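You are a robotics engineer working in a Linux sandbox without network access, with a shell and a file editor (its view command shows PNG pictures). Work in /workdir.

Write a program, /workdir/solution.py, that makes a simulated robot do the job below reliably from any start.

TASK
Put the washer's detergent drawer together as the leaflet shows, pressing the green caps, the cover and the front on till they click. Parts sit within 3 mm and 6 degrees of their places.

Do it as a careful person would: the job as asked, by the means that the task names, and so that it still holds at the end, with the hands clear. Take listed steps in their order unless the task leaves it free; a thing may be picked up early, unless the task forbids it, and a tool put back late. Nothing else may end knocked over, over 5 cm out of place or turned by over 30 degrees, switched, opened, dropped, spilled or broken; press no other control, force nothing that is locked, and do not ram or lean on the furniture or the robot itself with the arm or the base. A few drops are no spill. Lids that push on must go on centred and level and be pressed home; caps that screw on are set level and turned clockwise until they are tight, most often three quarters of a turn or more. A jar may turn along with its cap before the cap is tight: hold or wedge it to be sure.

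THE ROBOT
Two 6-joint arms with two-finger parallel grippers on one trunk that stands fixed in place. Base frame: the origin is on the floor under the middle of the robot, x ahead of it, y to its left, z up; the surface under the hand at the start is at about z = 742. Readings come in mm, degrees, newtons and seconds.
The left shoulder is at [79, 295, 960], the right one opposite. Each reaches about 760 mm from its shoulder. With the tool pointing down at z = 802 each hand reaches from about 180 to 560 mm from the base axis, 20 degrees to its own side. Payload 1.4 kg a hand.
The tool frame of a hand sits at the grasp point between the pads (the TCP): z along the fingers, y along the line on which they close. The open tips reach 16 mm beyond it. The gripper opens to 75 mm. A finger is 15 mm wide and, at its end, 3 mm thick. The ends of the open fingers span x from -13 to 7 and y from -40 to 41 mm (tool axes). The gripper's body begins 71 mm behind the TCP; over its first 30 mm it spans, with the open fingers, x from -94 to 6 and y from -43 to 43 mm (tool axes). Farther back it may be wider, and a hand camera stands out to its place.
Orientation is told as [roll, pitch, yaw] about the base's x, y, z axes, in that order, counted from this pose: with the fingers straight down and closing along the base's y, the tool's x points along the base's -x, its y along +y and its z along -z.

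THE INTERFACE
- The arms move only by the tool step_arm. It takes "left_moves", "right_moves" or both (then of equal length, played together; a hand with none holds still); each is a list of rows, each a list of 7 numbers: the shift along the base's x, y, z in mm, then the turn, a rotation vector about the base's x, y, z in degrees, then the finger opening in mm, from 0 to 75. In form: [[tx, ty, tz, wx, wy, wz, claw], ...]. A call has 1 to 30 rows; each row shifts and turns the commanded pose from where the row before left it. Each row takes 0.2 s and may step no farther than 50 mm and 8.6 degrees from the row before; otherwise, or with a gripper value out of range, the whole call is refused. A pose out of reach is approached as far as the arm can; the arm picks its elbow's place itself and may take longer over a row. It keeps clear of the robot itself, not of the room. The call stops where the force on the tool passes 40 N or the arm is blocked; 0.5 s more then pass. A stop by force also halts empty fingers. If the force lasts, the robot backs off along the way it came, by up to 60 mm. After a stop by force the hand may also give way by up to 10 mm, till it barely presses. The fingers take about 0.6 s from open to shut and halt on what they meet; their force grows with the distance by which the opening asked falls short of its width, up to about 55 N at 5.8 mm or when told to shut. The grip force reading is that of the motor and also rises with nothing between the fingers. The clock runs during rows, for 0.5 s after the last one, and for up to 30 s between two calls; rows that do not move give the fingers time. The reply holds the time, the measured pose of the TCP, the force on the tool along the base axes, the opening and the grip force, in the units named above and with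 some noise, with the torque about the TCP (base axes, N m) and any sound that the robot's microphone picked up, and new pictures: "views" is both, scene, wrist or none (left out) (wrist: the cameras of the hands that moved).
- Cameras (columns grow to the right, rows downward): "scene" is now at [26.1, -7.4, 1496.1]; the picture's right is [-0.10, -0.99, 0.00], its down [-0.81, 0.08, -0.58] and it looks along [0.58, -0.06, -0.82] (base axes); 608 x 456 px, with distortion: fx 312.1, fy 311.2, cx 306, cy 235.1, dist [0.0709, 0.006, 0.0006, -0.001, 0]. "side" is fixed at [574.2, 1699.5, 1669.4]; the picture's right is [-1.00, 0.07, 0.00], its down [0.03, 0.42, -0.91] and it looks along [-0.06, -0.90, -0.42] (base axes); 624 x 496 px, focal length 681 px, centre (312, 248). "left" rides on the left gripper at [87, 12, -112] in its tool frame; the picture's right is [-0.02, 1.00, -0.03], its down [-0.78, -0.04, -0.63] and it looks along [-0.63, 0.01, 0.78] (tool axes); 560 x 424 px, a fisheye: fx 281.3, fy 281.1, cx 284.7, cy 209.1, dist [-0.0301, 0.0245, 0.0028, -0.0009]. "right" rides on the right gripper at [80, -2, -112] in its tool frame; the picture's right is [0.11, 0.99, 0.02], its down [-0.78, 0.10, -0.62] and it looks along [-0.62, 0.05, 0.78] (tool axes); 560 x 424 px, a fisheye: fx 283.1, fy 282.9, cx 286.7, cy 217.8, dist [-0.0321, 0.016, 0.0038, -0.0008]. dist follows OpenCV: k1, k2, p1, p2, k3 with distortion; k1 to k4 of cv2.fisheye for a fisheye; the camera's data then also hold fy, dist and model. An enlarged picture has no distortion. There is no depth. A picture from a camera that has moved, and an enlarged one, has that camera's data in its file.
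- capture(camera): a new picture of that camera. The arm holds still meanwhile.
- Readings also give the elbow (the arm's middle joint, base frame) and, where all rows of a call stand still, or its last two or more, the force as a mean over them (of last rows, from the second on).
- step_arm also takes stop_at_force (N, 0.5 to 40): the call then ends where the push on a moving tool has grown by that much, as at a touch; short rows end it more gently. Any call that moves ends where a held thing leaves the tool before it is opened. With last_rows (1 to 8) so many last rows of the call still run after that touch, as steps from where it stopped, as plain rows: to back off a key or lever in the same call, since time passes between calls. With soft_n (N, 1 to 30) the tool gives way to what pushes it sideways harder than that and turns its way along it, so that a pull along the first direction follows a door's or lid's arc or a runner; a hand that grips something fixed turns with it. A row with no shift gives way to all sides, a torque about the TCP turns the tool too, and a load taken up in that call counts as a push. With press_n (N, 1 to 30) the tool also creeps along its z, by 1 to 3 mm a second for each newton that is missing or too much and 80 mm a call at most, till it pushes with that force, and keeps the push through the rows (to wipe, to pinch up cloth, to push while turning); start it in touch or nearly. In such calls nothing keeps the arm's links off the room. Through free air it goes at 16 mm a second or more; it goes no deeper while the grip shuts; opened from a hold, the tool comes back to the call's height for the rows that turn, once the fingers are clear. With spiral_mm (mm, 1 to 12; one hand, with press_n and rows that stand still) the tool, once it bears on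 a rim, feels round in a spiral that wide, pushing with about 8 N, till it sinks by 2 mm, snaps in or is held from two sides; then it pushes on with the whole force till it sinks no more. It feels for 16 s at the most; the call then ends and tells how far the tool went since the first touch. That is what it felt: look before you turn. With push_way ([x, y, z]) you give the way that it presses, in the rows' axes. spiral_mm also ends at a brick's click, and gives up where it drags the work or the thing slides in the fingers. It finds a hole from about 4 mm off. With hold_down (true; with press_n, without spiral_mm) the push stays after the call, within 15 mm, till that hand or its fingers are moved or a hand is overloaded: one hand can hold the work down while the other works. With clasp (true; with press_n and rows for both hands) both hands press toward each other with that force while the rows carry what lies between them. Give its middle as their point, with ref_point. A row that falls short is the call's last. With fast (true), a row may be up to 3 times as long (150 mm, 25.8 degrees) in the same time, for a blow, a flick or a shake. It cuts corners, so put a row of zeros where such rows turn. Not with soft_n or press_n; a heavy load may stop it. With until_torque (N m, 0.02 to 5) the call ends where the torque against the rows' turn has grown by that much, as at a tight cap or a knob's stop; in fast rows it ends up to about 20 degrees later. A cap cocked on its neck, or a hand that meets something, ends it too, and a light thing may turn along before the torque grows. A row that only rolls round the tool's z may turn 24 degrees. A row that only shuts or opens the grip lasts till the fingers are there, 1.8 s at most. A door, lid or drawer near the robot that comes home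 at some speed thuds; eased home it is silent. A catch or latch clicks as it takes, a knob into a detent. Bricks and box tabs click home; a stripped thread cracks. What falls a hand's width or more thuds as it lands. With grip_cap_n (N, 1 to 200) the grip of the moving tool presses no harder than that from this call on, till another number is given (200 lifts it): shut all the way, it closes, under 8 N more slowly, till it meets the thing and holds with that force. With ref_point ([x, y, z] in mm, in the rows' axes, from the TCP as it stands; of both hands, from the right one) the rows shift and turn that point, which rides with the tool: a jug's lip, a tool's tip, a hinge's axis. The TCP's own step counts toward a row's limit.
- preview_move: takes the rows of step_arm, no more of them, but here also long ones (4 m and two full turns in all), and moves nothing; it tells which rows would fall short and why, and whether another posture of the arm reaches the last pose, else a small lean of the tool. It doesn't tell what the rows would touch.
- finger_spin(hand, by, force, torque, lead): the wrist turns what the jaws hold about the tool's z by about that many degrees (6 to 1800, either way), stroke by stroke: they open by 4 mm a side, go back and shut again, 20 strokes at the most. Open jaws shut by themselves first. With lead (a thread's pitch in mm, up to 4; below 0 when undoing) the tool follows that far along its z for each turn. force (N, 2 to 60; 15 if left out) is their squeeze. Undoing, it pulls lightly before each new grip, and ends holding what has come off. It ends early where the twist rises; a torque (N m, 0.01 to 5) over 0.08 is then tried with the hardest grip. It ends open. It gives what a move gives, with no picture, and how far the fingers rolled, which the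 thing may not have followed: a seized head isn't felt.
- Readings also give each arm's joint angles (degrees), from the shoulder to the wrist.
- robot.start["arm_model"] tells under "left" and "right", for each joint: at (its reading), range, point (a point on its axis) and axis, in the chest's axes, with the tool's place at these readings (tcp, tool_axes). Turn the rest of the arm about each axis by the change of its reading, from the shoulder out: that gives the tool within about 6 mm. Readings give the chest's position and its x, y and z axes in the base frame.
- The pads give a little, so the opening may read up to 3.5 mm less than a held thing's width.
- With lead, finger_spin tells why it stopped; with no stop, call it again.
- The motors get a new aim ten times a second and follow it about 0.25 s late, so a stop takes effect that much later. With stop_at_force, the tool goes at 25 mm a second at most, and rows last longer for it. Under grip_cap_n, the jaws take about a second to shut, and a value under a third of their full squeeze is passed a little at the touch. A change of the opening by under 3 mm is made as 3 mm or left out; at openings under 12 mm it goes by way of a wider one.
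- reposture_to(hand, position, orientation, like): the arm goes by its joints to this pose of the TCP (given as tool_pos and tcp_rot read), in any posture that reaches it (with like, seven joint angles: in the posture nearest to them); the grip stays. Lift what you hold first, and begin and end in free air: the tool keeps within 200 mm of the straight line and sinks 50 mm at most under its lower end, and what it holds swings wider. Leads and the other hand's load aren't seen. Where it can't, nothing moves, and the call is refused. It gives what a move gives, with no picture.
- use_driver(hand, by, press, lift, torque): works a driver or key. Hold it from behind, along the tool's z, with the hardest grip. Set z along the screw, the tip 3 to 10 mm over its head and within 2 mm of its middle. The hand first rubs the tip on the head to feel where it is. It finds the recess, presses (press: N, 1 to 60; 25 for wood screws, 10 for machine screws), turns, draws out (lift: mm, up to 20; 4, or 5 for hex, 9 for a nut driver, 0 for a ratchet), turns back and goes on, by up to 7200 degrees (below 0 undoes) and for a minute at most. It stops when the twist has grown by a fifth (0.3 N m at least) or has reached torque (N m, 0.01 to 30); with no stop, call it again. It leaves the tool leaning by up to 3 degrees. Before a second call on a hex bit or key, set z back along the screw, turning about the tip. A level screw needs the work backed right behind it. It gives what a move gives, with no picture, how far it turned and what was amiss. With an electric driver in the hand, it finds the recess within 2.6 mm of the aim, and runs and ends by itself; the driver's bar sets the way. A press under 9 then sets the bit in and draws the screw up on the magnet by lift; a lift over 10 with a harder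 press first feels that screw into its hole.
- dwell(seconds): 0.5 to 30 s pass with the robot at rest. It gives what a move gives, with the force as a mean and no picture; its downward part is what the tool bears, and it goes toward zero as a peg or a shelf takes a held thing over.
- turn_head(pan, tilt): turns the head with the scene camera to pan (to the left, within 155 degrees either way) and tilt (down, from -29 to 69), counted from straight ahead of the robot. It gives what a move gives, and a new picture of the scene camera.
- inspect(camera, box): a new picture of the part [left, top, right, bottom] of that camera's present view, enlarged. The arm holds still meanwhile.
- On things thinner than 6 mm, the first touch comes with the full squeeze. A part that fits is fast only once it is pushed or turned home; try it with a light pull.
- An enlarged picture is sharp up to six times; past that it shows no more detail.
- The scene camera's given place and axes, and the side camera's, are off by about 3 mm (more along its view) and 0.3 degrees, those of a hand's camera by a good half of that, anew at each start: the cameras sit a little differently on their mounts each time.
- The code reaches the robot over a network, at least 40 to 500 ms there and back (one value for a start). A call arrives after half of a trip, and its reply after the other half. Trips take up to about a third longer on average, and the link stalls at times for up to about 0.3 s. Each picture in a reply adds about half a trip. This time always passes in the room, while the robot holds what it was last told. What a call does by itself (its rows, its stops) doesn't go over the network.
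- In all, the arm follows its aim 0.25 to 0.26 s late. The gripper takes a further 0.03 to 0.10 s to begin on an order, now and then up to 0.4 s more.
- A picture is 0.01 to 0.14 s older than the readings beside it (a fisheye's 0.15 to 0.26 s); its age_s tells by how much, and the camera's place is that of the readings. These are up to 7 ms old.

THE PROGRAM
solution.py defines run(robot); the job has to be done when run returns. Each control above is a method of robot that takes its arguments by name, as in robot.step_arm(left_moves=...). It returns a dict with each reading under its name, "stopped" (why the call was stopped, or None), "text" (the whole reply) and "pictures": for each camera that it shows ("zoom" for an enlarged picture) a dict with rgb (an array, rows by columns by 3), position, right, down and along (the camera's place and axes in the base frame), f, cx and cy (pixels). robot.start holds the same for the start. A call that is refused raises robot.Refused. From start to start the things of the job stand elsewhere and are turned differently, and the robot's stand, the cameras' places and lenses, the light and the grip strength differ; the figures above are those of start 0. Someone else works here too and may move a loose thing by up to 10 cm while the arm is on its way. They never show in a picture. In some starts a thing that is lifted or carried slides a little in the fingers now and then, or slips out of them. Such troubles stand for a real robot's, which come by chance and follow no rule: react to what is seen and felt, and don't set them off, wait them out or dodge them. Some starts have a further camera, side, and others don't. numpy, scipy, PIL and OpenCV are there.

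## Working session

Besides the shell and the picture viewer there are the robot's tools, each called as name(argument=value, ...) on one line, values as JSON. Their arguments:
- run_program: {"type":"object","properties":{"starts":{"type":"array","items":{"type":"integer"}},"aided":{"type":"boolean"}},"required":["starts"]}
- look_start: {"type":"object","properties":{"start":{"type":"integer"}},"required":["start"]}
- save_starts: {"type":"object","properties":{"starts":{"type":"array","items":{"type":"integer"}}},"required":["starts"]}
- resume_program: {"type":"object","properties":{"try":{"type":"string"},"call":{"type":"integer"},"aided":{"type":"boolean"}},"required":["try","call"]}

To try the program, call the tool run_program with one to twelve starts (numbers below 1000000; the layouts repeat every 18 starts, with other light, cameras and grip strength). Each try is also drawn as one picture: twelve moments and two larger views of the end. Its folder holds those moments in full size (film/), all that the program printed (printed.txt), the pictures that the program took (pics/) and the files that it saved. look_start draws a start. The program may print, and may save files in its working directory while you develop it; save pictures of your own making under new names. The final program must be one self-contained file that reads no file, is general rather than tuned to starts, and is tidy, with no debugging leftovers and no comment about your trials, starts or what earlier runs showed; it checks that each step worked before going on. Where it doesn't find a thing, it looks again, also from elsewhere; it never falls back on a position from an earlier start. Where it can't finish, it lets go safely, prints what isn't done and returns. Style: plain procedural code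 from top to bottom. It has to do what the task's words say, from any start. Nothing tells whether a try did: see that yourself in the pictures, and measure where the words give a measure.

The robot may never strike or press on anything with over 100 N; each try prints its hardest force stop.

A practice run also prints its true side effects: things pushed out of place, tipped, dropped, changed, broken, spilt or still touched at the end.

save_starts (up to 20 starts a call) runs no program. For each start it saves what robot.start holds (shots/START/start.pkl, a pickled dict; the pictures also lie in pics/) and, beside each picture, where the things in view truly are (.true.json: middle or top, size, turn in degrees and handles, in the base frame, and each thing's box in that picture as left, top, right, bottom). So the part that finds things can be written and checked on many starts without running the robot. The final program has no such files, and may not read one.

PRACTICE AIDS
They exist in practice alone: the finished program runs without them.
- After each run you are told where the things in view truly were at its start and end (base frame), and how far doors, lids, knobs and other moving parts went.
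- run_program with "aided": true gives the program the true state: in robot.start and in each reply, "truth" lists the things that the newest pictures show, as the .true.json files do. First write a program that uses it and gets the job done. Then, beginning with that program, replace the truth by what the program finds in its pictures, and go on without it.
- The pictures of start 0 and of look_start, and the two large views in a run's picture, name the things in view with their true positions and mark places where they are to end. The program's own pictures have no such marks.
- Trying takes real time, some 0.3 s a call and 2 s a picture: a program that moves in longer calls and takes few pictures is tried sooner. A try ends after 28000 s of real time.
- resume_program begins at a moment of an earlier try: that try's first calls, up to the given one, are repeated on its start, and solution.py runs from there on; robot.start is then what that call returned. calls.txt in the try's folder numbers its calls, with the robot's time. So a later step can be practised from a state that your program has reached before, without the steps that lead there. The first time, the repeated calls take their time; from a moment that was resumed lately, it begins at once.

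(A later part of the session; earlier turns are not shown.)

```bash
cd /workdir && sed -n 520,1010p solution.py
```

```text
                           tool=np.array(model["tool_axes"]) @ (model["tcp"] - wrist),
                           aim=motor_pose(start, hand), read=motor_pose(start, hand),
                           claw=75, opening=start[hand + "_opening"], holds=None, grasp=0,
                           lag=np.zeros(6), sightings=[], weights=None)


def joint_angles(hand, T):
    """The joint angles for a tool pose; beyond reach, those of the stretched arm."""
    arm = S.arms[hand]
    upper, fore, last = arm.links
    wrist = T[:3, 3] - T[:3, :3] @ arm.tool - arm.base
    swing = np.arctan2(wrist[1], wrist[0])
    R = rot([0, 0, -np.degrees(swing)]) @ T[:3, :3]
    pitch = np.arctan2(R[0, 2], R[2, 2]) % (2 * np.pi)
    out = np.hypot(wrist[0], wrist[1]) - arm.offset - last * np.sin(pitch)
    up = wrist[2] - last * np.cos(pitch)
    elbow = np.arccos(np.clip((out ** 2 + up ** 2 - upper ** 2 - fore ** 2) / (2 * upper * fore), -1, 1))
    shoulder = np.arctan2(out, up) - np.arctan2(fore * np.sin(elbow), upper + fore * np.cos(elbow))
    return np.degrees([swing, shoulder, elbow, pitch - shoulder - elbow,
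                       -np.arcsin(np.clip(R[1, 2], -1, 1)), np.arctan2(R[1, 0], R[1, 1])])


def joint_room(q):
    """How far the nearest joint is from the end of its range."""
    return min(np.min((q - JOINTS_FROM) * [1, 1, 1.4, 1, 1, 1]), np.min(JOINTS_TO - q))


def chain(hand, q):
    """The tool's pose at these joint angles, and how it changes with each of them."""
    arm = S.arms[hand]
    links = [arm.base, (arm.offset, 0, 0), *[(0, 0, length) for length in arm.links], (0, 0, 0)]
    T, axes, points = np.eye(4), [], []
    for link, axis, angle in zip(links, np.eye(3)[[2, 1, 1, 1, 0, 2]], q):
        T = T @ pose(link, rot(axis * angle))
        axes.append(T[:3, :3] @ axis)
        points.append(T[:3, 3])
    T = T @ pose(arm.tool)
    return T, np.r_[np.radians(np.cross(axes, T[:3, 3] - points)).T, np.transpose(axes)]


def reachable(hand, T, margin=0):
    """A motor pose near T that the arm can take: if need be, the tool leans outward."""
    for _ in range(30):
        q = joint_angles(hand, T)
        if q[2] > JOINTS_FROM[2] + 2 * margin and q[3] < JOINTS_TO[3] - margin:
            break
        T = nudge(T, np.r_[0, 0, 0, rot([0, 0, q[0]]) @ (0, -1, 0)])
    return T if joint_room(q) > 0 else chain(hand, np.clip(q, JOINTS_FROM, JOINTS_TO))[0]


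def posture(hand, T):
    """What the error of a motor pose depends on: fixed offsets, and sag and play in the joints."""
    q = joint_angles(hand, T)
    J = chain(hand, q)[1]
    fixed = np.hstack([J * [1.2, 1.2, 1.5, 2, 2, 2], np.sqrt(spread(5, 0.4)),
                       np.kron(np.eye(2), T[:3, :3]) @ np.sqrt(spread(2, 0.7))])
    return SimpleNamespace(q=q, fixed=fixed, sag=J * 0.4, play=J @ J.T * 0.15 ** 2 + spread(0.3, 0.05))


def likeness(a, b):
    return a.fixed @ b.fixed.T + a.sag @ b.sag.T * np.exp(-0.5 * np.sum((a.q - b.q) ** 2) / 60 ** 2)


def learn_error(hand, true, doubt):
    """Note where a hand was seen to be. Its reading's error is learnt as a Gaussian process."""
    arm = S.arms[hand]
    new = posture(hand, arm.read)
    new.error, new.noise = diff(true, arm.read), new.play + doubt
    arm.sightings = [old for old in arm.sightings if size(old.q - new.q) > 4][-40:] + [new]
    arm.weights = np.linalg.inv(np.block([[likeness(a, b) + (a.noise if a is b else 0) for b in arm.sightings]
                                          for a in arm.sightings]))


def reading_error(hand, T):
    """The expected error of a motor pose, and its covariance."""
    arm, here = S.arms[hand], posture(hand, T)
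    doubt = likeness(here, here) + here.play
    if not arm.sightings:
        return np.zeros(6), doubt
    shared = np.hstack([likeness(here, old) for old in arm.sightings])
    doubt = doubt - shared @ arm.weights @ shared.T
    last = arm.sightings[-1]
    shared[:, -6:] += last.noise * np.exp(-0.5 * np.sum((here.q - last.q) ** 2) / 25 ** 2)
    return shared @ arm.weights @ np.concatenate([old.error for old in arm.sightings]), (doubt + doubt.T) / 2


def for_motors(hand, T):
    """The motor pose at which the tool truly is at T."""
    return nudge(T, -reading_error(hand, nudge(T, -reading_error(hand, T)[0]))[0])


def where(name):
    """The world pose of a part, a hand or a camera."""
    if name == "world":
        return np.eye(4)
    parent, relative = S.frames[name]
    return where(parent) @ relative


def attach(name, parent):
    S.frames[name] = parent, inv(where(parent)) @ where(name)


def take_readings(reply):
    for hand, arm in S.arms.items():
        arm.read, arm.opening = motor_pose(reply, hand), reply[hand + "_opening"]
        S.frames[hand] = "world", nudge(arm.read, reading_error(hand, arm.read)[0])
    S.clicks += any(sound in reply["text"] for sound in ("click", "snap"))
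    for arm in S.arms.values():
        if arm.holds and (arm.opening < arm.grasp / 2 or "left the" in (reply["stopped"] or "")):
            name, arm.holds = arm.holds, None
            attach(name, "world")
            S.fallen.add(name)
            raise Setback(f"the {name} slipped out of the fingers")


def line(start, goal, pace):
    """Poses from start to goal, at most pace mm and 8 degrees apart."""
    change = diff(goal, start)
    count = int(max(size(change[:3]) / pace, size(change[3:]) / 8)) + 1
    return [nudge(start, change * (k + 1) / count) for k in range(count)]


def drive(hand, aims, pace=45, still=1, may_stop=False, **options):
    """Send a hand through these motor poses, and let it stand for some rows."""
    arm = S.arms[hand]
    path = [arm.aim]
    for aim in aims:
        path += line(path[-1], reachable(hand, aim), pace)
    path += path[-1:] * still
    for first in range(0, len(path) - 1, 30):
        steps = list(zip(path[first:first + 30], path[first + 1:]))
        rows = [[*diff(b, a).tolist(), float(arm.claw)] for a, b in steps]
        reply = S.robot.step_arm(**{hand + "_moves": rows}, **options)
        fell_short = "out of reach" in reply["text"]
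        arm.aim = steps[-1][1]
        if reply["stopped"] or fell_short:
            arm.aim = nudge(motor_pose(reply, hand), arm.lag * [1, 1, 0, 1, 1, 1])
        take_readings(reply)
        if "other arm" in reply["text"] and not may_stop:
            S.berth += 6
            raise Setback("the arms came too near each other")
        if fell_short and size(diff(steps[-1][1], arm.read)) > 20 and not may_stop:
            raise Setback(f"the {hand} hand did not arrive")
        if reply["stopped"] and not may_stop:
            raise Setback(f"the {hand} hand met something")
        if reply["stopped"]:
            break
    return reply


def shift(hand, goal, pace=8, learn=0.0, **options):
    """A short straight move that allows for the arm's lag behind its aim, and may learn that lag."""
    arm = S.arms[hand]
    reply = drive(hand, [nudge(for_motors(hand, goal), arm.lag)], pace, **options)
    arm.lag = arm.lag + np.asarray(learn) * (np.clip(diff(arm.aim, arm.read), -12, 12) - arm.lag)
    return reply


def ease(hand, goal, heights):
    """Come down on the goal in small steps, so that the aim is mended on the way."""
    for height in heights:
        shift(hand, raised(goal, height), learn=0.6)


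def swing_path(hand, start, goal):
    """Poses from start to goal along even joint motion that doesn't dip below the straight line."""
    q0, q1 = joint_angles(hand, start), joint_angles(hand, goal)
    count = int(max(np.abs(q1 - q0).max() / 6, size(diff(goal, start)[:3]) / 28)) + 2
    path = []
    for share in (1 - np.cos(np.linspace(0, np.pi, count + 1)[1:-1])) / 2:
        T = chain(hand, q0 + share * (q1 - q0))[0]
        path.append(raised(T, max(0, start[2, 3] + share * (goal[2, 3] - start[2, 3]) - T[2, 3])))
    return path + [goal]


def load_cloud(hand):
    """Points of a hand and of what it holds, in the tool frame."""
    arm = S.arms[hand]
    clouds = [hand_model(round(arm.opening)).cloud]
    if arm.holds:
        clouds.append(apply(S.frames[arm.holds][1], PARTS[arm.holds].model.cloud * S.scale))
    return np.vstack(clouds)


def arm_cloud(hand, T):
    """World points of a hand at T, of its load and of its forearm."""
    arm, q = S.arms[hand], joint_angles(hand, T)
    shoulder = turned(q[0], arm.base) @ pose((arm.offset, 0, 0), rot([0, q[1], 0]))
    elbow = shoulder @ pose((0, 0, arm.links[0]), rot([0, q[2], 0]))
    forearm = lathe(0, 0, [(55, z) for z in np.linspace(0, arm.links[1] + 40, 8)], 8)
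    return np.vstack([apply(T, load_cloud(hand)[::2]), apply(elbow, forearm)])


def aloft(hand, T, height):
    """T, raised until the hand and its load are at least this high above the table."""
    return raised(T, max(0, S.table + height - apply(T, load_cloud(hand))[:, 2].min()))


def route(hand, goal, height):
    """Motor poses that rise to this height above the table, swing round the other arm, and come
    down on the goal. None if the other arm is in the way."""
    arm, other = S.arms[hand], OTHER[hand]
    up, over, down = (reachable(hand, for_motors(hand, T), 3)
                      for T in (aloft(hand, where(hand), height), aloft(hand, goal, height), goal))
    obstacle = cKDTree(arm_cloud(other, S.arms[other].read))

    def gap(T):
        return obstacle.query(arm_cloud(hand, T), distance_upper_bound=90)[0].min()

    def outward(T, angle):
        return reachable(hand, turned(angle * np.sign(arm.base[1]), arm.base) @ pose(-arm.base) @ T)

    for first, last in sorted(product((0, 20, 45), repeat=2), key=sum) if min(gap(over), gap(down)) > 64 else ():
        stops = [up] + [outward(T, angle) for T, angle in ((up, first), (over, last)) if angle] + [over]
        way = [T for a, b in zip(stops, stops[1:]) for T in swing_path(hand, a, b)]
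        least = min(70, gap(up) - 3, gap(over) - 3)
        if all(gap(T) > least for T in way):
            return line(arm.aim, up, 12) + way + line(over, down, 12)
    return None


def travel(hand, goal, height=90, give_way=True):
    """Take a hand to a distant goal; if need be, the other hand gives way."""
    arm = S.arms[hand]
    way = route(hand, goal, height)
    if not way and give_way:
        park(OTHER[hand], False)
        way = route(hand, goal, height)
    if not way:
        raise Setback("the arms are in each other's way")
    drive(hand, way)
    arm.lag = np.clip(diff(arm.aim, arm.read), -4, 4) / 2
    arm.aim = nudge(arm.read, 2 * arm.lag)


def set_claw(hand, opening, **options):
    S.arms[hand].claw = min(75, opening)
    return drive(hand, [], still=4, **options)


def park(hand, give_way=True):
    """Take a hand to its own side, out of the scene camera's view. A load stays over the table."""
    arm = S.arms[hand]
    side = np.sign(arm.base[1])
    yaw, place = (0, (260, 0, -90)) if arm.holds else (60 * side, (90, 220 * side, -10))
    rest = turned(yaw, arm.base + place) @ pose(axes=DOWN)
    if size(diff(rest, arm.read)) > 30:
        travel(hand, aloft(hand, nudge(rest, reading_error(hand, rest)[0]), 90), 90 if arm.holds else 130, give_way)


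def park_both():
    """Park the hands, the higher one first. Arms that hinder each other back apart."""
    for hand in sorted(HANDS, key=lambda hand: -where(hand)[2, 3]) * 3:
        try:
            park(hand, False)
        except Setback:
            mine, theirs = (arm_cloud(each, S.arms[each].read) for each in (hand, OTHER[hand]))
            gaps, nearest = cKDTree(theirs).query(mine)
            away = unit(np.sum((mine - theirs[nearest]) / gaps[:, None] ** 6, 0))
            drive(hand, [aloft(hand, pose(40 * away) @ S.arms[hand].aim, 90)], 10, may_stop=True)


# ---------------------------------------------------------------- looking

SEEN = 0.5  # the share of a part's edges that must be found in a hand camera's picture
FOUND = 0.62  # and in the scene camera's
SURE = 0.8  # with this share, no other place needs to be considered


def zoom(camera, points, margin=10):
    """An enlarged picture that shows these world points with a margin in mm."""
    lens = S.lenses[camera]
    local = apply(inv(where(camera + " camera")), points)
    uv = pixels(lens, local[local[:, 2] > 10])
    frame = np.array(lens["rgb"].shape[1::-1])
    half = np.ptp(uv, axis=0) / 2 + margin * lens["f"] / np.median(np.linalg.norm(local, axis=1))
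    shape = frame / frame[0] if camera == "scene" else np.ones(2)
    half = np.clip(np.max(half / shape), frame[0] / 12, 170) * shape
    middle = np.clip((uv.min(0) + uv.max(0)) / 2, half, frame - half)
    reply = S.robot.inspect(camera=camera, box=[int(v) for v in np.r_[middle - half, middle + half]])
    return dict(reply["pictures"]["zoom"], eye=where(camera + " camera"))


def corners_of(name, T=None):
    return apply(where(name) if T is None else T, PARTS[name].model.corners * S.scale)


def middle_of(name, T=None):
    return apply(where(name) if T is None else T, PARTS[name].model.bounds.mean(0) * S.scale)


def known_parts():
    return [name for name in PARTS if name in S.frames]


def rides_on(name, other):
    parent = S.frames[name][0]
    return parent == other or parent != "world" and rides_on(parent, other)


def body_in(camera, name):
    M = inv(where(camera + " camera")) @ where(name)
    if name in HANDS:
        return hand_model(round(S.arms[name].opening), name != camera), M, 1.0
    return PARTS[name].model, M, S.scale


def blockers(camera, name):
    """The other bodies that may hide some of this one from the camera."""
    def cone(body):
        middle = apply(body[1], body[0].bounds.mean(0) * body[2])
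        ratio = size(np.ptp(body[0].bounds, axis=0)) / 2 / size(middle)
        return unit(middle), np.arcsin(ratio) if ratio < 1 else np.pi

    axis, angle = cone(body_in(camera, name))
    bodies = [body_in(camera, other) for other in (*HANDS, *known_parts()) if other != name]
    return [body for body in bodies if np.arccos(min(1, cone(body)[0] @ axis)) < angle + cone(body)[1]]


def wobble(name):
    """How far a part may be tilted from the way it is expected to lie. The plates can lean in their holders."""
    return 5 if name in S.fallen else 2.5 if name in S.frames and name in ("gate", "front") else 0.3


def usual_doubt(name):
    """How far a frame may have strayed against its parent since it was last seen."""
    parent = S.frames[name][0]
    if name in HANDS:
        return 2 * reading_error(name, S.arms[name].read)[1]
    if name not in PARTS:
        return spread(0.02, 0.005)
    if parent in HANDS:
        return spread((3, 1, 3), (2.5, 5, 1.5))
    if parent == "world":
        return spread((1.5, 1.5, 0.7), (wobble(name), wobble(name), 1))
    return spread((0.5, 0.5, 1), 0.7)


def wide_doubt(name):
    """The same if it has been pushed, or has slid in the fingers."""
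    if name in PARTS and S.frames[name][0] == "world":
        return spread((5, 5, 2), (2 * wobble(name), 2 * wobble(name), 4))
    return usual_doubt(name) * (3 if name in HANDS else 7)


def relation(nodes, a, b):
    """How b's pose in a's frame, and the scale, change with the world poses of the nodes."""
    J = np.zeros((7, 6 * len(nodes) + 1))
    J[6, -1] = b not in HANDS or a == "world"
    back = where(a)[:3, :3].T
    for name, sign in ((a, -1), (b, 1)):
        if name != "world":
            k = 6 * nodes.index(name)
            J[:6, k:k + 6] = sign * np.kron(np.eye(2), back)
            if name == a:
                J[:3, k + 3:k + 6] = back @ np.radians(np.cross(np.eye(3), where(b)[:3, 3] - where(a)[:3, 3]))
    return J


def adjust(nodes, ties):
    """Move the nodes to agree best with all ties, and give their covariance.

    A tie is (a, b, pose of b in a, scale, H, g): normal equations for a change from that pose."""
    for _ in range(3):
        normal, pull = 0, 0
        for a, b, relative, scale, H, g in ties:
            J = relation(nodes, a, b)
            change = np.r_[diff(inv(where(a)) @ where(b), relative), 100 * (S.scale - scale) * J[6, -1]]
            normal, pull = normal + J.T @ H @ J, pull + J.T @ (g - H @ change)
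        step = np.linalg.solve(normal, pull)
        moved = {name: nudge(where(name), step[6 * k:6 * k + 6]) for k, name in enumerate(nodes)}
        for name in nodes:
            parent = S.frames[name][0]
            S.frames[name] = parent, inv(moved.get(parent, np.eye(4))) @ moved[name]
        S.scale += step[-1] / 100
    return np.linalg.inv(normal)


def with_growth(doubt, percent=0.001):
    full = np.diag(np.full(7, float(percent) ** 2))
    full[:6, :6] = doubt
    return full


def associate(pictures, order, nodes, priors):
    """Tie bodies to cameras one by one; each tie narrows down the search for the next.

    order lists (least share, camera, body). Gives the shares of the ties, and the nodes' covariance."""
    fits, ties, shares = {}, {}, {}

    def tie(camera, name, body, width):
        scan = scan_edges(pictures[camera], body, blockers(camera, name), 6)
        if scan:
            H, g, shares[camera, name] = match(scan, np.zeros(7), width)
            ties[camera, name] = camera + " camera", name, body[1], body[2], H, g

    covariance = adjust(nodes, priors)
    for least, camera, name in order:
        if (camera, name) in ties:
            continue
        J, expected = relation(nodes, camera + " camera", name), body_in(camera, name)
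        doubt = J @ covariance @ J.T + with_growth(spread(0.7, 0.4))
        tries = int(np.clip(np.trace(doubt[:3, :3]) ** 0.5 / 2, 1, 8))
        results = fits.setdefault((camera, name), [])
        results.append(fit(pictures[camera], expected, doubt, blockers(camera, name), tries))
        for found, body in sorted(results, key=lambda result: -result[0]):
            change = diff(body[1], expected[1])
            if found > least and change @ np.linalg.solve(doubt[:6, :6], change) < 28:
                tie(camera, name, body, 1)
                covariance = adjust(nodes, priors + list(ties.values()))
                break
    for width in (1.5, 1, 1):
        for camera, name in list(ties):
            tie(camera, name, body_in(camera, name), width)
        covariance = adjust(nodes, priors + list(ties.values()))
    return shares, covariance


def register(pictures, names, doubts=None, growth=0.001):
    """Fit the named bodies in all pictures at once, and update them and the hands.

    Gives for each the best share of its edges that a picture showed."""
    nodes = []
    for name in [camera + " camera" for camera in pictures] + list(names):
        while name != "world" and name not in nodes:
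            nodes.append(name)
            name = S.frames[name][0]
    priors = []
    for name in nodes:
        doubt = with_growth(doubts[name] if name in (doubts or {}) else usual_doubt(name), growth * len(nodes) ** 0.5)
        priors.append((S.frames[name][0], name, S.frames[name][1], S.scale, np.linalg.inv(doubt), np.zeros(7)))
    pairs = [(camera, name) for name in names for camera in pictures]
    frames, scale, suspects, outcomes = S.frames, S.scale, [], []
    # A false fit shuts out true ones. So while a pair is left over, the weakest fit is put off till last.
    for _ in range(3):
        S.frames, S.scale = dict(frames), scale
        order = [(least, *pair) for least in (SURE, 0.7, 0.6, SEEN) for pair in pairs if pair not in suspects]
        shares, covariance = associate(pictures, order + [(SEEN, *pair) for pair in suspects], nodes, priors)
        outcomes.append((shares, covariance, S.frames, S.scale))
        left_over = [len(visible_edges(pictures[camera], body_in(camera, name), blockers(camera, name))[0])
                     for camera, name in pairs if (camera, name) not in shares]
        if len(shares) < 3 or max(left_over, default=0) < 80:
            break
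        suspects.append(min(set(shares) - set(suspects), key=shares.get))
    shares, covariance, S.frames, S.scale = max(outcomes, key=lambda outcome: sum(outcome[0].values()))
    for hand in {camera for camera, name in shares if name in PARTS and S.frames[name][0] != camera}:
        k = 6 * nodes.index(hand)
        learn_error(hand, where(hand), covariance[k:k + 6, k:k + 6])
    return {name: max(shares.get((camera, name), 0) for camera in pictures) for name in names}


def fit_in_scene(picture, name, T, doubt, growth=0.001):
    """Fit a part near a world pose: (share found, pose, scale)."""
    eye = picture["eye"]
    back = np.kron(np.eye(2), eye[:3, :3].T)
    poses = {other: T @ inv(where(name)) @ where(other) if rides_on(other, name) else where(other)
             for other in known_parts()}
    others = [(PARTS[other].model, inv(eye) @ P, S.scale) for other, P in poses.items()
              if other != name and size(middle_of(other, P) - middle_of(name, T)) < 150]
    found, (_, M, scale) = fit(picture, (PARTS[name].model, inv(eye) @ T, S.scale),
                               with_growth(back @ doubt @ back.T, growth), others)
    return found * in_frame(picture, corners_of(name, M)).all(), eye @ M, scale


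def confirm(camera, name, T, doubt, growth):
    """Look closely for a part near T: (share found, pose, scale)."""
    picture = zoom(camera, corners_of(name, T), 25)
    fits = [fit_in_scene(picture, name, T @ turned(turn), doubt, growth) for turn in (0, *PARTS[name].twins) * 2]
    return max(fits, key=lambda result: result[0])


def survey_pictures(camera="scene", middles=((480, 0), (480, 360), (480, -360))):
    """Enlarged pictures of the table round these points (x, y)."""
    return {(x, y): zoom(camera, box((x - 260, x + 260), (y - 250, y + 250), [S.table + 20]), 0) for x, y in middles}


def search(name, pictures, doubt, growth):
    """Seek a part all over these pictures of the table. Gives the likeliest poses."""
    spec = PARTS[name]
    step = min(12, 700 / size(np.ptp(spec.model.bounds, axis=0)))
    yaws = np.arange(S.rng.uniform(0, step), 360 / len(spec.turns), step)
    stances = [turned(yaw, (0, 0, S.table + 2)) for yaw in yaws]
    taken = [middle_of(other) for other in known_parts() if other not in (name, "shell") and not rides_on(other, name)]
    cells = np.array(list(product(range(-250, 251, 60), range(-150, 151, 60))))
    fits = [fit_in_scene(picture, name, T, doubt, growth) for middle, picture in pictures.items()
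            for T in sweep(picture, name, stances, cells + middle)]
    places = []
    for found, T, _ in sorted(fits, key=lambda result: -result[0]):
        if found > 0.5 and all(size(middle_of(name, T) - middle) > 12 for middle in taken):
            taken.append(middle_of(name, T))
```

```bash
cd /workdir && sed -n 1010,1566p solution.py
```

```text
            taken.append(middle_of(name, T))
            places.append(T)
    return places[:4]


def locate(name, rise=2.0, growth=0.001, pictures=None):
    """Find a loose part: where it was last, else near there, else anywhere on the table, else from the hands."""
    rise = 4 if name in S.fallen else rise
    least = np.clip(S.shares.get(name, 0) - 0.17, FOUND, 0.76)

    def doubt(camera):
        tilt = wobble(name)
        return spread((rise + 2, rise + 2, rise), (tilt, tilt, 4)) + (camera in HANDS) * spread(5, 1.5)

    def seek(camera, views):
        return product([camera], search(name, views, doubt(camera), growth))

    def places():
        if name in S.frames:
            yield "scene", where(name)
            yield from seek("scene", survey_pictures("scene", [middle_of(name)[:2]]))
        yield from seek("scene", pictures or survey_pictures())
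        for hand, side in zip(HANDS * 2, (1, -1) * 2):
            if best[0] < least and not S.arms[hand].holds:
                # The fingers hide some of the table, so the hand looks from another place each time.
                S.arms[hand].claw = 75
                travel(hand, pose((S.rng.uniform(280, 380), S.rng.uniform(100, 300) * side, S.table + 290), DOWN))
                yield from seek(hand, survey_pictures(hand, ((480, 60 * side), (480, 360 * side))))

    park_both()
    best = 0, None, None
    for camera, T in places():
        best = max(best, confirm(camera, name, T, doubt(camera), growth), key=lambda result: result[0])
        if best[0] > min(SURE, S.shares.get(name, 1) - 0.08):
            break
    if best[0] < least:
        raise Setback(f"the {name} was not found")
    S.shares[name], S.frames[name], S.scale = max(best[0], S.shares.get(name, 0.75)), ("world", best[1]), best[2]


def free_table(without):
    """A function that tells how far points (x, y) lie from anything that isn't bare table."""
    picture = zoom("scene", box((170, 620), (-350, 350), [S.table]), 0)
    xs, ys = np.arange(170, 620, 2), np.arange(-350, 350, 2)
    eye = inv(where("scene camera"))
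    grid = pixels(picture, apply(eye, box(xs, ys, [S.table]))).reshape(len(xs), len(ys), 2).astype(np.float32)
    colour = cv2.GaussianBlur(features(picture), (0, 0), 1)
    top = cv2.remap(colour, grid, None, cv2.INTER_LINEAR)
    unlike = top - np.median(top[30:130], (0, 1))
    edge = np.hypot(*(np.linalg.norm(g, axis=2) for g in np.gradient(top, axis=(0, 1))))
    taken = (np.linalg.norm(unlike * [0.4, 1, 1], axis=2) > 0.17) | (edge > 0.07)
    ignored = np.zeros(colour.shape[:2], np.uint8)
    cv2.fillConvexPoly(ignored, cv2.convexHull(pixels(picture, apply(eye, corners_of(without))).astype(np.int32)), 1)
    taken &= cv2.dilate(cv2.remap(ignored, grid, None, cv2.INTER_NEAREST), np.ones((11, 11))) == 0
    taken[[0, -1]] = taken[:, [0, -1]] = True
    room = 2 * cv2.distanceTransform((~taken).astype(np.uint8), cv2.DIST_L2, 5)

    def room_at(points):
        cells = np.clip((np.atleast_2d(points)[:, :2] - [xs[0], ys[0]]) / 2, 0, np.array(room.shape) - 1).astype(int)
        return room[cells[:, 0], cells[:, 1]].min()

    return room_at


# ---------------------------------------------------------------- planning

def clearance(points, without=None):
    """How far these world points stay from the table and from the parts that stand on it."""
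    room = points[:, 2].min() - S.table
    for name in known_parts():
        model = PARTS[name].model
        if name != without and not any(rides_on(name, hand) for hand in HANDS):
            local = apply(inv(where(name)), points) / S.scale
            local = local[np.all((local > model.bounds[0] - 15) & (local < model.bounds[1] + 15), 1)]
            room = min(room, distance_to(model, local).min() if len(local) else 15)
    return room


def clear_of_trunk(points):
    """Whether these points keep off the robot's mast, its shoulders and the plate that carries them."""
    x, y, z = points.T
    shoulders = min(np.linalg.norm(points - arm.base, axis=1).min() for arm in S.arms.values())
    return shoulders > 80 and not np.any((np.hypot(x, y) < 130) | (x < 172) & (z < 905))


def grips(name):
    """The ways to grip a part, each with the pose of the pads' middle in the part's frame."""
    for (middle, axis, width, slant), flip, lean in product(PARTS[name].holds, (0, 180), range(-56, 57, 7)):
        axes = rot([0, 0, flip + 90 * (axis == 0)]) @ DOWN @ rot([0, lean, 0])
        yield SimpleNamespace(pads=pose(np.multiply(middle, S.scale), axes), width=width * S.scale,
                              slant=slant, lean=abs(lean))


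def station(hand, name, grip, T, picking):
    """The best way to have a gripped part at T: its cost, the part's turn, the tool's pose in the
    part's frame, and how far the fingers can open there. None if there is no way."""
    ways = []
    for turn, slant in product(PARTS[name].turns, range(-grip.slant, grip.slant + 1, 2) if picking else [0]):
        tool = turned(turn) @ grip.pads @ pose(axes=rot([slant, 0, 0])) @ pose((0, 0, -10))
        if (T @ tool)[2, 2] > -0.45 or joint_room(joint_angles(hand, T @ tool)) < -10:
            continue
        motors = for_motors(hand, T @ tool)
        q = joint_angles(hand, motors)
        room = min(joint_room(q), joint_room(joint_angles(hand, raised(motors, 50))) + 6)
        if room > 3 and clear_of_trunk(arm_cloud(hand, motors)):
            cost = abs(slant) + slant ** 2 / 10 + 0.3 * grip.lean + 0.02 * abs(q[5]) + max(0, 18 - room) ** 2 / 6
            ways.append((cost, turn, slant, tool))
    best = None
    for cost, turn, slant, tool in sorted(ways, key=lambda way: way[0]):
        for gap, penalty in ((20, 0), (14, 3), (8, 8), (5, 16)) if picking else ((10, 0), (7, 2), (4, 6)):
            if best and cost + penalty >= best.cost:
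                break
            opening = min(75, round(grip.width + gap))
            cloud = apply(T @ tool, hand_model(opening).cloud)
            room = min(clearance(np.vstack([cloud + (0, 0, z) for z in (0, 12, 30)]), name),
                       distance_to(PARTS[name].model, apply(inv(T), cloud) / S.scale).min() * 4)
            total = cost + penalty + max(0, 6 - room) ** 2
            if room > 0.5 and not (best and total >= best.cost):
                best = SimpleNamespace(cost=total, turn=turn, slant=slant, tool=tool, opening=opening)
    return best


def plan_carry(name, start, end):
    """The best free hand and grip to take a part from one pose to another, or None."""
    best, free = None, [hand for hand in HANDS if not S.arms[hand].holds]
    for grip, hand in product(sorted(grips(name), key=lambda grip: grip.lean), free):
        if best and best.cost < 1.2 * grip.lean:
            break
        pick = station(hand, name, grip, start, True)
        put = pick and station(hand, name, grip, end, False)
        if put:
            across = max(0, -np.sign(S.arms[hand].base[1]) * start[1, 3]) / 10
            cost = pick.cost + put.cost + 0.6 * grip.lean + across
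            if not best or cost < best.cost:
                best = SimpleNamespace(cost=cost, hand=hand, grip=grip, pick=pick, put=put, end=end)
    return best


def seat_of(name, shell=None):
    """The world pose that a part is to have, on the shell as it stands or as given."""
    spec = PARTS[name]
    if shell is None:
        under = where(spec.on)
    else:
        under = shell if spec.on == "shell" else seat_of(spec.on, shell)
    return under @ pose(np.multiply(spec.seat, S.scale))


def plan_bench():
    """Where to set the shell so that both arms can work on it, and how to take it there."""
    room_at = free_table("shell")
    outline = PARTS["shell"].model.cloud * S.scale
    plans = []
    for yaw in (45, 225, 30, 210, 60, 240):
        spots = []
        for x, y in product(range(300, 431, 10), range(-90, 91, 15)):
            T = turned(yaw, (x, y, S.table))
            room = room_at(np.vstack([apply(T, outline), corners_of("front", seat_of("front", T))]))
            spots.append((np.hypot(x - 345, y) / 5 + max(0, 30 - room) ** 2 / 6 + abs(yaw % 180 - 45) / 2, T))
        cost, T = min(spots, key=lambda spot: spot[0])
        if plans and cost > min(plan.cost for plan in plans):
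            continue
        plan = plan_carry("shell", where("shell"), T)
        if plan:
            later = [plan_carry(name, where(name), seat_of(name, T)) for name in ("cover", "front")]
            plan.cost = cost + plan.cost / 3 + sum(each.cost if each else 150 for each in later)
            plans.append(plan)
    if not plans:
        raise Setback("the shell is out of reach")
    return min(plans, key=lambda plan: plan.cost)


def bare_spot(room_at, side):
    spots = box(range(260, 461, 20), side * np.arange(120, 321, 20), [S.table])
    return min(spots, key=lambda p: size(p[:2] - (340, 230 * side)) + 5 * max(0, 90 - room_at(p)))


def plan_restage(name):
    """A place on the bare table from which the part can be taken to its seat, and the way there."""
    room_at = free_table(name)
    plans = []
    for side in (1, -1):
        spot = bare_spot(room_at, side)
        for yaw in range(0, 360 // len(PARTS[name].turns), 30):
            T = turned(yaw, spot)
            plan = room_at(corners_of(name, T)) > 8 and plan_carry(name, where(name), T)
            if plan:
                onward = plan_carry(name, T, seat_of(name))
                plan.cost = plan.cost / 3 + (onward.cost if onward else 200) + size(spot - where(name)[:3, 3]) / 30
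                plans.append(plan)
    if not plans:
        raise Setback(f"the {name} cannot be gripped where it lies")
    return min(plans, key=lambda plan: plan.cost)


def plan_lay_aside(hand):
    """A place on the bare table for the part that this hand holds."""
    name = S.arms[hand].holds
    spot = bare_spot(free_table(name), np.sign(S.arms[hand].base[1]))
    tool = inv(S.frames[name][1])
    end = max((turned(yaw, spot) for yaw in ROUND), key=lambda T: joint_room(joint_angles(hand, T @ tool)))
    return SimpleNamespace(hand=hand, end=end, put=SimpleNamespace(turn=0))


def plan_watch(hand, name, T, tool):
    """A pose from which this hand's camera sees a part at T while the other hand is at tool."""
    target, mount = middle_of(name, T), S.frames[hand + " camera"][1]
    other = OTHER[hand]
    other_sight = unit(target - (tool @ S.frames[other + " camera"][1])[:3, 3])
    busy = cKDTree(np.vstack([arm_cloud(other, raised(for_motors(other, tool), z)) for z in (0, 30, 60, 100)]))
    cloud = hand_model(75).cloud[::4]
    options = []
    for yaw, lean, aside, distance in product(ROUND, (15, 28, 40, 52), (-0.5, 0, 0.5), (250, 275, 300, 330, 360, 420)):
        axes = rot([0, 0, yaw]) @ rot([0, -lean, 0]) @ DOWN
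        sight = axes @ unit(np.array([-0.3, aside, 1]))
        post = pose(target - distance * sight - axes @ mount[:3, 3], axes)
        nearest, _, lowest = apply(post, cloud).min(0)
        if nearest > 70 and lowest > S.table + 85 and joint_room(joint_angles(hand, post)) > 8:
            across = size(np.cross(sight, other_sight))
            options.append((across - distance / 600 - abs(sight[2] + 0.58), post))
    best = -np.inf, None
    for merit, post in sorted(options, key=lambda option: -option[0]):
        if merit + 1.5 < best[0]:
            break
        watcher = arm_cloud(hand, for_motors(hand, post))
        gap = busy.query(watcher, distance_upper_bound=S.berth + 15)[0].min()
        if gap < S.berth or not clear_of_trunk(watcher):
            continue
        back = inv(post @ mount)
        body = PARTS[name].model, back @ T, S.scale
        others = [(hand_model(75, False), back @ post, 1.0),
                  (hand_model(round(S.arms[other].opening)), back @ tool, 1.0)]
        shown, whole = (len(visible_edges(S.lenses[hand], body, hiding, 200)[0]) for hiding in (others, ()))
        merit += 1.5 * shown / max(whole, 1) - max(0, S.berth + 15 - gap) / 60
        if merit > best[0] and route(hand, post, 90):
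            best = merit, post
    return best[1]


# ---------------------------------------------------------------- the steps

def look(hands, names, doubts=None, growth=0.001, margin=10):
    """Measure these parts or fingers with the cameras of these hands; all of them must show."""
    for least in (SEEN, FOUND):
        pictures = {}
        for hand in hands:
            points = [apply(where(name), box((-38, 7), (-46, 46), (-22, 16))) if name in HANDS else corners_of(name)
                      for name in names]
            pictures[hand] = zoom(hand, np.vstack(points), margin)
        missing = [name for name, share in register(pictures, names, doubts, growth).items() if share < least]
        if not missing:
            return
        doubts = {**(doubts or {}), **{name: wide_doubt(name) for name in (*hands, *missing)}}
        margin += 25
    raise Setback(f"the {missing[0]} is not where it was expected")


def watch(hand, name, T, tool):
    """Bring the other hand to watch this one at work, if it can. Gives the hands that see the work."""
    post = plan_watch(OTHER[hand], name, T, tool)
    if post is None:
        return [hand]
    S.arms[OTHER[hand]].claw = 75
    travel(OTHER[hand], post, give_way=False)
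    return [OTHER[hand], hand]


def calibrate():
    """Find how the cameras sit on the hands, the parts' size and the table's height."""
    for hand in HANDS:
        look([hand], [hand], {hand + " camera": spread(3.5, 0.2)})
    locate("shell", 8, 1.5)
    hand = HANDS[int(where("shell")[1, 3] < 0)]
    outward = unit(middle_of("shell")[:2] - S.arms[hand].base[:2])
    over = turned(np.degrees(np.arctan2(outward[1], outward[0])), middle_of("shell") + (*(-70 * outward), 90))
    over = over @ pose(axes=rot([0, -18, 0]) @ DOWN)
    travel(hand, over)
    look([hand], ["shell"], margin=40)
    hands = watch(hand, "shell", raised(where("shell"), 45), over)
    look(hands[:1], ["shell"], margin=50)
    guess = S.scale
    look(hands, ["shell", hand], {hand: spread(6, 1) for hand in HANDS}, 2)
    # The fingers have shown the true size, and so how far the shell is from the scene camera.
    farther = pose((S.scale / guess - 1) * (where("shell") - where("scene camera"))[:3, 3])
    for name in ("shell", *HANDS):
        S.frames[name] = "world", farther @ where(name)
    for arm in S.arms.values():
        arm.sightings = []
    S.table = where("shell")[2, 3]
    look(hands, ["shell"])
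    seen = where("shell")
    locate("shell")
    if size(diff(where("shell"), seen)) > 7:
        raise Setback("the shell has been moved")
    S.calibrated = True


def survey():
    """Find all the loose parts."""
    park_both()
    pictures = survey_pictures()
    for name in STEPS:
        if name not in S.frames:
            locate(name, pictures=pictures)


def unjam(hand, plate, held):
    """A far plate is gripped aslant and binds in its holder. Set it upright again, and for that
    draw it nearer; its tray comes along a little."""
    inward = -plate[:3, 1] * [1, 1, 0] * np.sign(plate[:3, 1] @ (plate[:3, 3] - S.arms[hand].base))
    draw, S.tray_room = pose(inward * S.tray_room), 0
    shift(hand, draw @ raised(plate, 1) @ held, 3)
    for name in known_parts():
        if name in ("gate", "front") and size(diff(where(name), plate)[:3]) < 100:
            S.frames[name] = "world", draw @ where(name)


def pick(name, plan):
    """Grip a part and lift it a little."""
    hand, arm = plan.hand, S.arms[plan.hand]
    arm.claw = 75
    travel(hand, aloft(hand, where(name) @ plan.pick.tool, 90))
    look([hand], [name], margin=35)
    arm.claw = max(plan.pick.opening, 40)
    ease(hand, where(name) @ plan.pick.tool, [34])
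    look([hand], [name])
    arm.claw = plan.pick.opening
    goal = where(name) @ plan.pick.tool
    ease(hand, goal, (29, 22, 10, 4))
    arm.claw = min(arm.claw, plan.grip.width + 8)
    for _ in range(5):
        if not -2 < diff(where(hand), goal)[2] < 1:
            ease(hand, goal, [-0.5])
    set_claw(hand, 0, grip_cap_n=45 if plan.grip.width > 12 else 200)
    held = pose((0, 0, 10)) @ inv(plan.grip.pads)
    if abs(plan.pick.slant) > 6:
        unjam(hand, where(name) @ turned(plan.pick.turn), held)
    if not -4.5 < arm.opening - plan.grip.width < 3 or arm.opening < 0.5:
        set_claw(hand, plan.pick.opening, grip_cap_n=200)
        raise Setback(f"the fingers missed the {name}")
    arm.holds, arm.grasp, arm.put = name, arm.opening, plan.put
    S.frames[name] = hand, held
    S.fallen.discard(name)
    shift(hand, raised(where(hand), 25 + abs(plan.pick.slant)), 5)
    look([hand], [name])


def release(hand, opening):
    arm = S.arms[hand]
    name, arm.holds = arm.holds, None
    attach(name, "world")
    set_claw(hand, opening, grip_cap_n=200)
    arm.lag = arm.lag * [1, 1, 0, 1, 1, 1]
    shift(hand, raised(where(hand), 35), 6)


def lower(hand, goal, force, depth):
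    """Aim up to this depth below the goal until the load pushes with this force, then ease off.

    Gives the height still missing."""
    if not shift(hand, raised(goal, -depth), max(4, depth / 20), may_stop=True, stop_at_force=force)["stopped"]:
        shift(hand, raised(goal, where(hand)[2, 3] - goal[2, 3] - 2), 15)
    return where(hand)[2, 3] - goal[2, 3]


def set_down(name, plan, height=90):
    """Stand the held part on the table."""
    hand = plan.hand
    goal = plan.end @ turned(plan.put.turn) @ inv(S.frames[name][1])
    travel(hand, raised(goal, 20), height)
    ease(hand, goal, (12, 5, 0, -3))
    release(hand, S.arms[hand].opening + 16)


def move_shell(plan):
    pick("shell", plan)
    goal = plan.end @ inv(S.frames["shell"][1])
    low_way = swing_path(plan.hand, aloft(plan.hand, where(plan.hand), 30), aloft(plan.hand, goal, 30))
    set_down("shell", plan, 30 if all(clearance(apply(T, load_cloud(plan.hand))) > 6 for T in low_way) else 80)
    locate("shell", 4)


def set_up():
    """Set the shell where both arms can work on it."""
    plan = plan_bench()
    move_shell(plan)
    S.bench = plan.end


def fetch_shell():
    """If the shell has left its working place, set it back with a free hand."""
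    plan = size(diff(where("shell"), S.bench)) > 30 and plan_carry("shell", where("shell"), S.bench)
    if plan:
        move_shell(plan)


def thread(hand, mouth):
    """Ease the held part into the mouth of its seat. If it lands on the rim, circle till it sinks in."""
    arm = S.arms[hand]
    for height in (8, 5, 2.5, 1.5, 1):
        ease(hand, mouth, [height])
        if height < 3 and size(diff(where(hand), mouth)[:2]) < 0.9:
            break
    inside = for_motors(hand, raised(mouth, -6.5))
    for k, radius in enumerate((0, 1.5, 2, 2.5, 3.5, 4.5)):
        drift = 0
        for start in (110 * k, 110 * k + 180):
            arc = [nudge(inside, arm.lag + radius * np.array([np.cos(a), np.sin(a), 0, 0, 0, np.sin(2 * a) / 4]))
                   for a in np.radians(range(start, start + 181, 30))]
            drive(hand, [raised(arc[0], 8 * (0 < radius < 3)), *arc], 2)
            if diff(where(hand), mouth)[2] < -3.5:
                return True
            drift = drift + diff(arm.read, inside) * [0.4, 0.4, 0, 0.3, 0.3, 0.3]
        arm.lag = np.clip(arm.lag - drift, -12, 12)
    return False


def off_seat(name):
    """How far a part's middle is shifted from its place, and how far the part is turned."""
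    turn = min((diff(where(name) @ turned(turn), seat_of(name))[3:] for turn in PARTS[name].turns), key=size)
    return np.r_[middle_of(name) - middle_of(name, seat_of(name)), turn]


def insert(hand):
    """Bring the held part over its place, line it up by sight, and push it home."""
    arm = S.arms[hand]
    name, spec = arm.holds, PARTS[arm.holds]
    names = list(dict.fromkeys(["shell", spec.on, name]))

    def seat():
        return seat_of(name) @ turned(arm.put.turn)

    def goal():
        return seat() @ inv(S.frames[name][1])

    entry = spec.entry * S.scale
    travel(hand, aloft(hand, goal(), 80))
    hands = watch(hand, name, raised(seat(), entry), goal())
    look(hands, names, margin=20)
    for _ in range(3):
        ease(hand, goal(), [height for height in (66, 56) if entry + 16 < height < off_seat(name)[2]] + [entry + 13])
        look(hands, names)
        if thread(hand, raised(goal(), entry)):
            shift(hand, raised(goal(), entry - 8), 3)
            look(hands, names)
            if size(off_seat(name)[:2]) < 2.5:
                break
        shift(hand, raised(where(hand), 20), 5)
        arm.lag = np.zeros(6)
    else:
        raise Setback(f"the {name} does not go in")
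    clicks = S.clicks
    for force, depth in ((14, 33), (22, 49), (26, 65), (30, 85), (34, 110)):
        left = lower(hand, goal(), force, depth)
        if S.clicks > clicks if spec.clicks else left < 3.5:
            break
    else:
        look(hands, names)
        if off_seat(name)[2] > 1.2:
            raise Setback(f"the {name} does not go home")
    release(hand, arm.put.opening)
    if S.clicks > clicks:
        S.frames[name] = spec.on, pose(np.multiply(spec.seat, S.scale))
    look(hands, names, {"shell": spread((2.5, 2.5, 0.5), (0.3, 0.3, 1)), name: spread((1, 1, 3), 1)})
    if S.clicks == clicks and (size(off_seat(name)[:3]) > 4 or size(off_seat(name)[3:5]) > 6):
        raise Setback(f"the {name} is not in its place")
    attach(name, spec.on)


def fit_part(name):
    """Take a part to its place, from the table or from the hand that holds it already."""
    fetch_shell()
    if S.frames[name][0] == "world" and (PARTS[name].clicks or size(off_seat(name)[:3]) > 3):
        plan = plan_carry(name, where(name), seat_of(name))
        if not plan:
            locate(name)
            plan = plan_restage(name)
            pick(name, plan)
            set_down(name, plan)
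            raise Setback(f"the {name} had to be set down for a new grip")
        pick(name, plan)
    if S.frames[name][0] in HANDS:
        insert(S.frames[name][0])
    # Once the cover holds the cups, the shell and all that is in it are seen as one body.
    fitted = STEPS[:STEPS.index(name) + 1]
    if "cover" in fitted:
        PARTS["shell"].model = shell_with([other for other in fitted if "cup" not in other])
        S.frames = {other: frame for other, frame in S.frames.items() if other not in fitted}
    else:
        attach(name, PARTS[name].on)


def let_go():
    """Set down what the hands hold, on a bare part of the table, and take them out of the way."""
    park_both()
    for hand, arm in S.arms.items():
        if arm.holds:
            set_down(arm.holds, plan_lay_aside(hand))
            park(hand)


def persist(step, *names):
    """Try a step on these parts until it works. After a setback, forget what the hands learnt
    during it, and find the parts and the shell anew."""
    S.berth = 71  # how far the watching arm keeps from the working one; it grows if they come too near
    learnt = {hand: (arm.sightings, arm.weights) for hand, arm in S.arms.items()}
    for attempt in range(8):
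        try:
            if attempt:
                for hand, arm in S.arms.items():
                    arm.sightings, arm.weights = learnt[hand] if attempt < 5 else ([], None)
                if attempt % 3 == 0 or not names or S.frames["shell"][0] in HANDS:
                    let_go()
                for name in ("shell", *names) if S.calibrated else ():
                    if S.frames[name][0] == "world":
                        locate(name)
            return step(*names)
        except (Setback, S.robot.Refused, ValueError) as setback:
            trouble = setback
    raise Setback(trouble)


def begin(robot):
    start = robot.start
    PARTS["shell"].model = shell_with([])
    S.robot, S.rng = robot, np.random.default_rng(0)
    S.arms = {hand: new_arm(start, hand) for hand in HANDS}
    S.lenses = dict(start["pictures"])
    S.frames = {}  # for each part, hand and camera: what it rides on, and its pose there
    S.shares = {}  # for each part: the best share of its edges that a search has found
    S.fallen = set()  # the parts that have left the fingers and may lie tilted
    S.scale, S.table, S.calibrated = 0.975, 742.0, False  # rough guesses until they are measured
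    S.clicks = 0
    S.tray_room = 28  # how far the plates' tray may still be drawn along
    for hand in HANDS:
        S.frames[hand + " camera"] = hand, inv(S.arms[hand].read) @ camera_pose(S.lenses[hand])
    reply = robot.turn_head(pan=0, tilt=55)
    S.lenses["scene"] = reply["pictures"]["scene"]
    S.frames["scene camera"] = "world", camera_pose(S.lenses["scene"])
    take_readings(reply)


def run(robot):
    begin(robot)
    to_do = list(STEPS)
    try:
        for step in (calibrate, survey, set_up):
            persist(step)
        while to_do:
            persist(fit_part, to_do[0])
            del to_do[0]
    except Setback as setback:
        print(f"Stopped because {setback}. Not fitted: {', '.join(to_do)}.")
    try:
        let_go()
    except (Setback, robot.Refused) as setback:
        print(f"The hands may not be clear: {setback}.")
```

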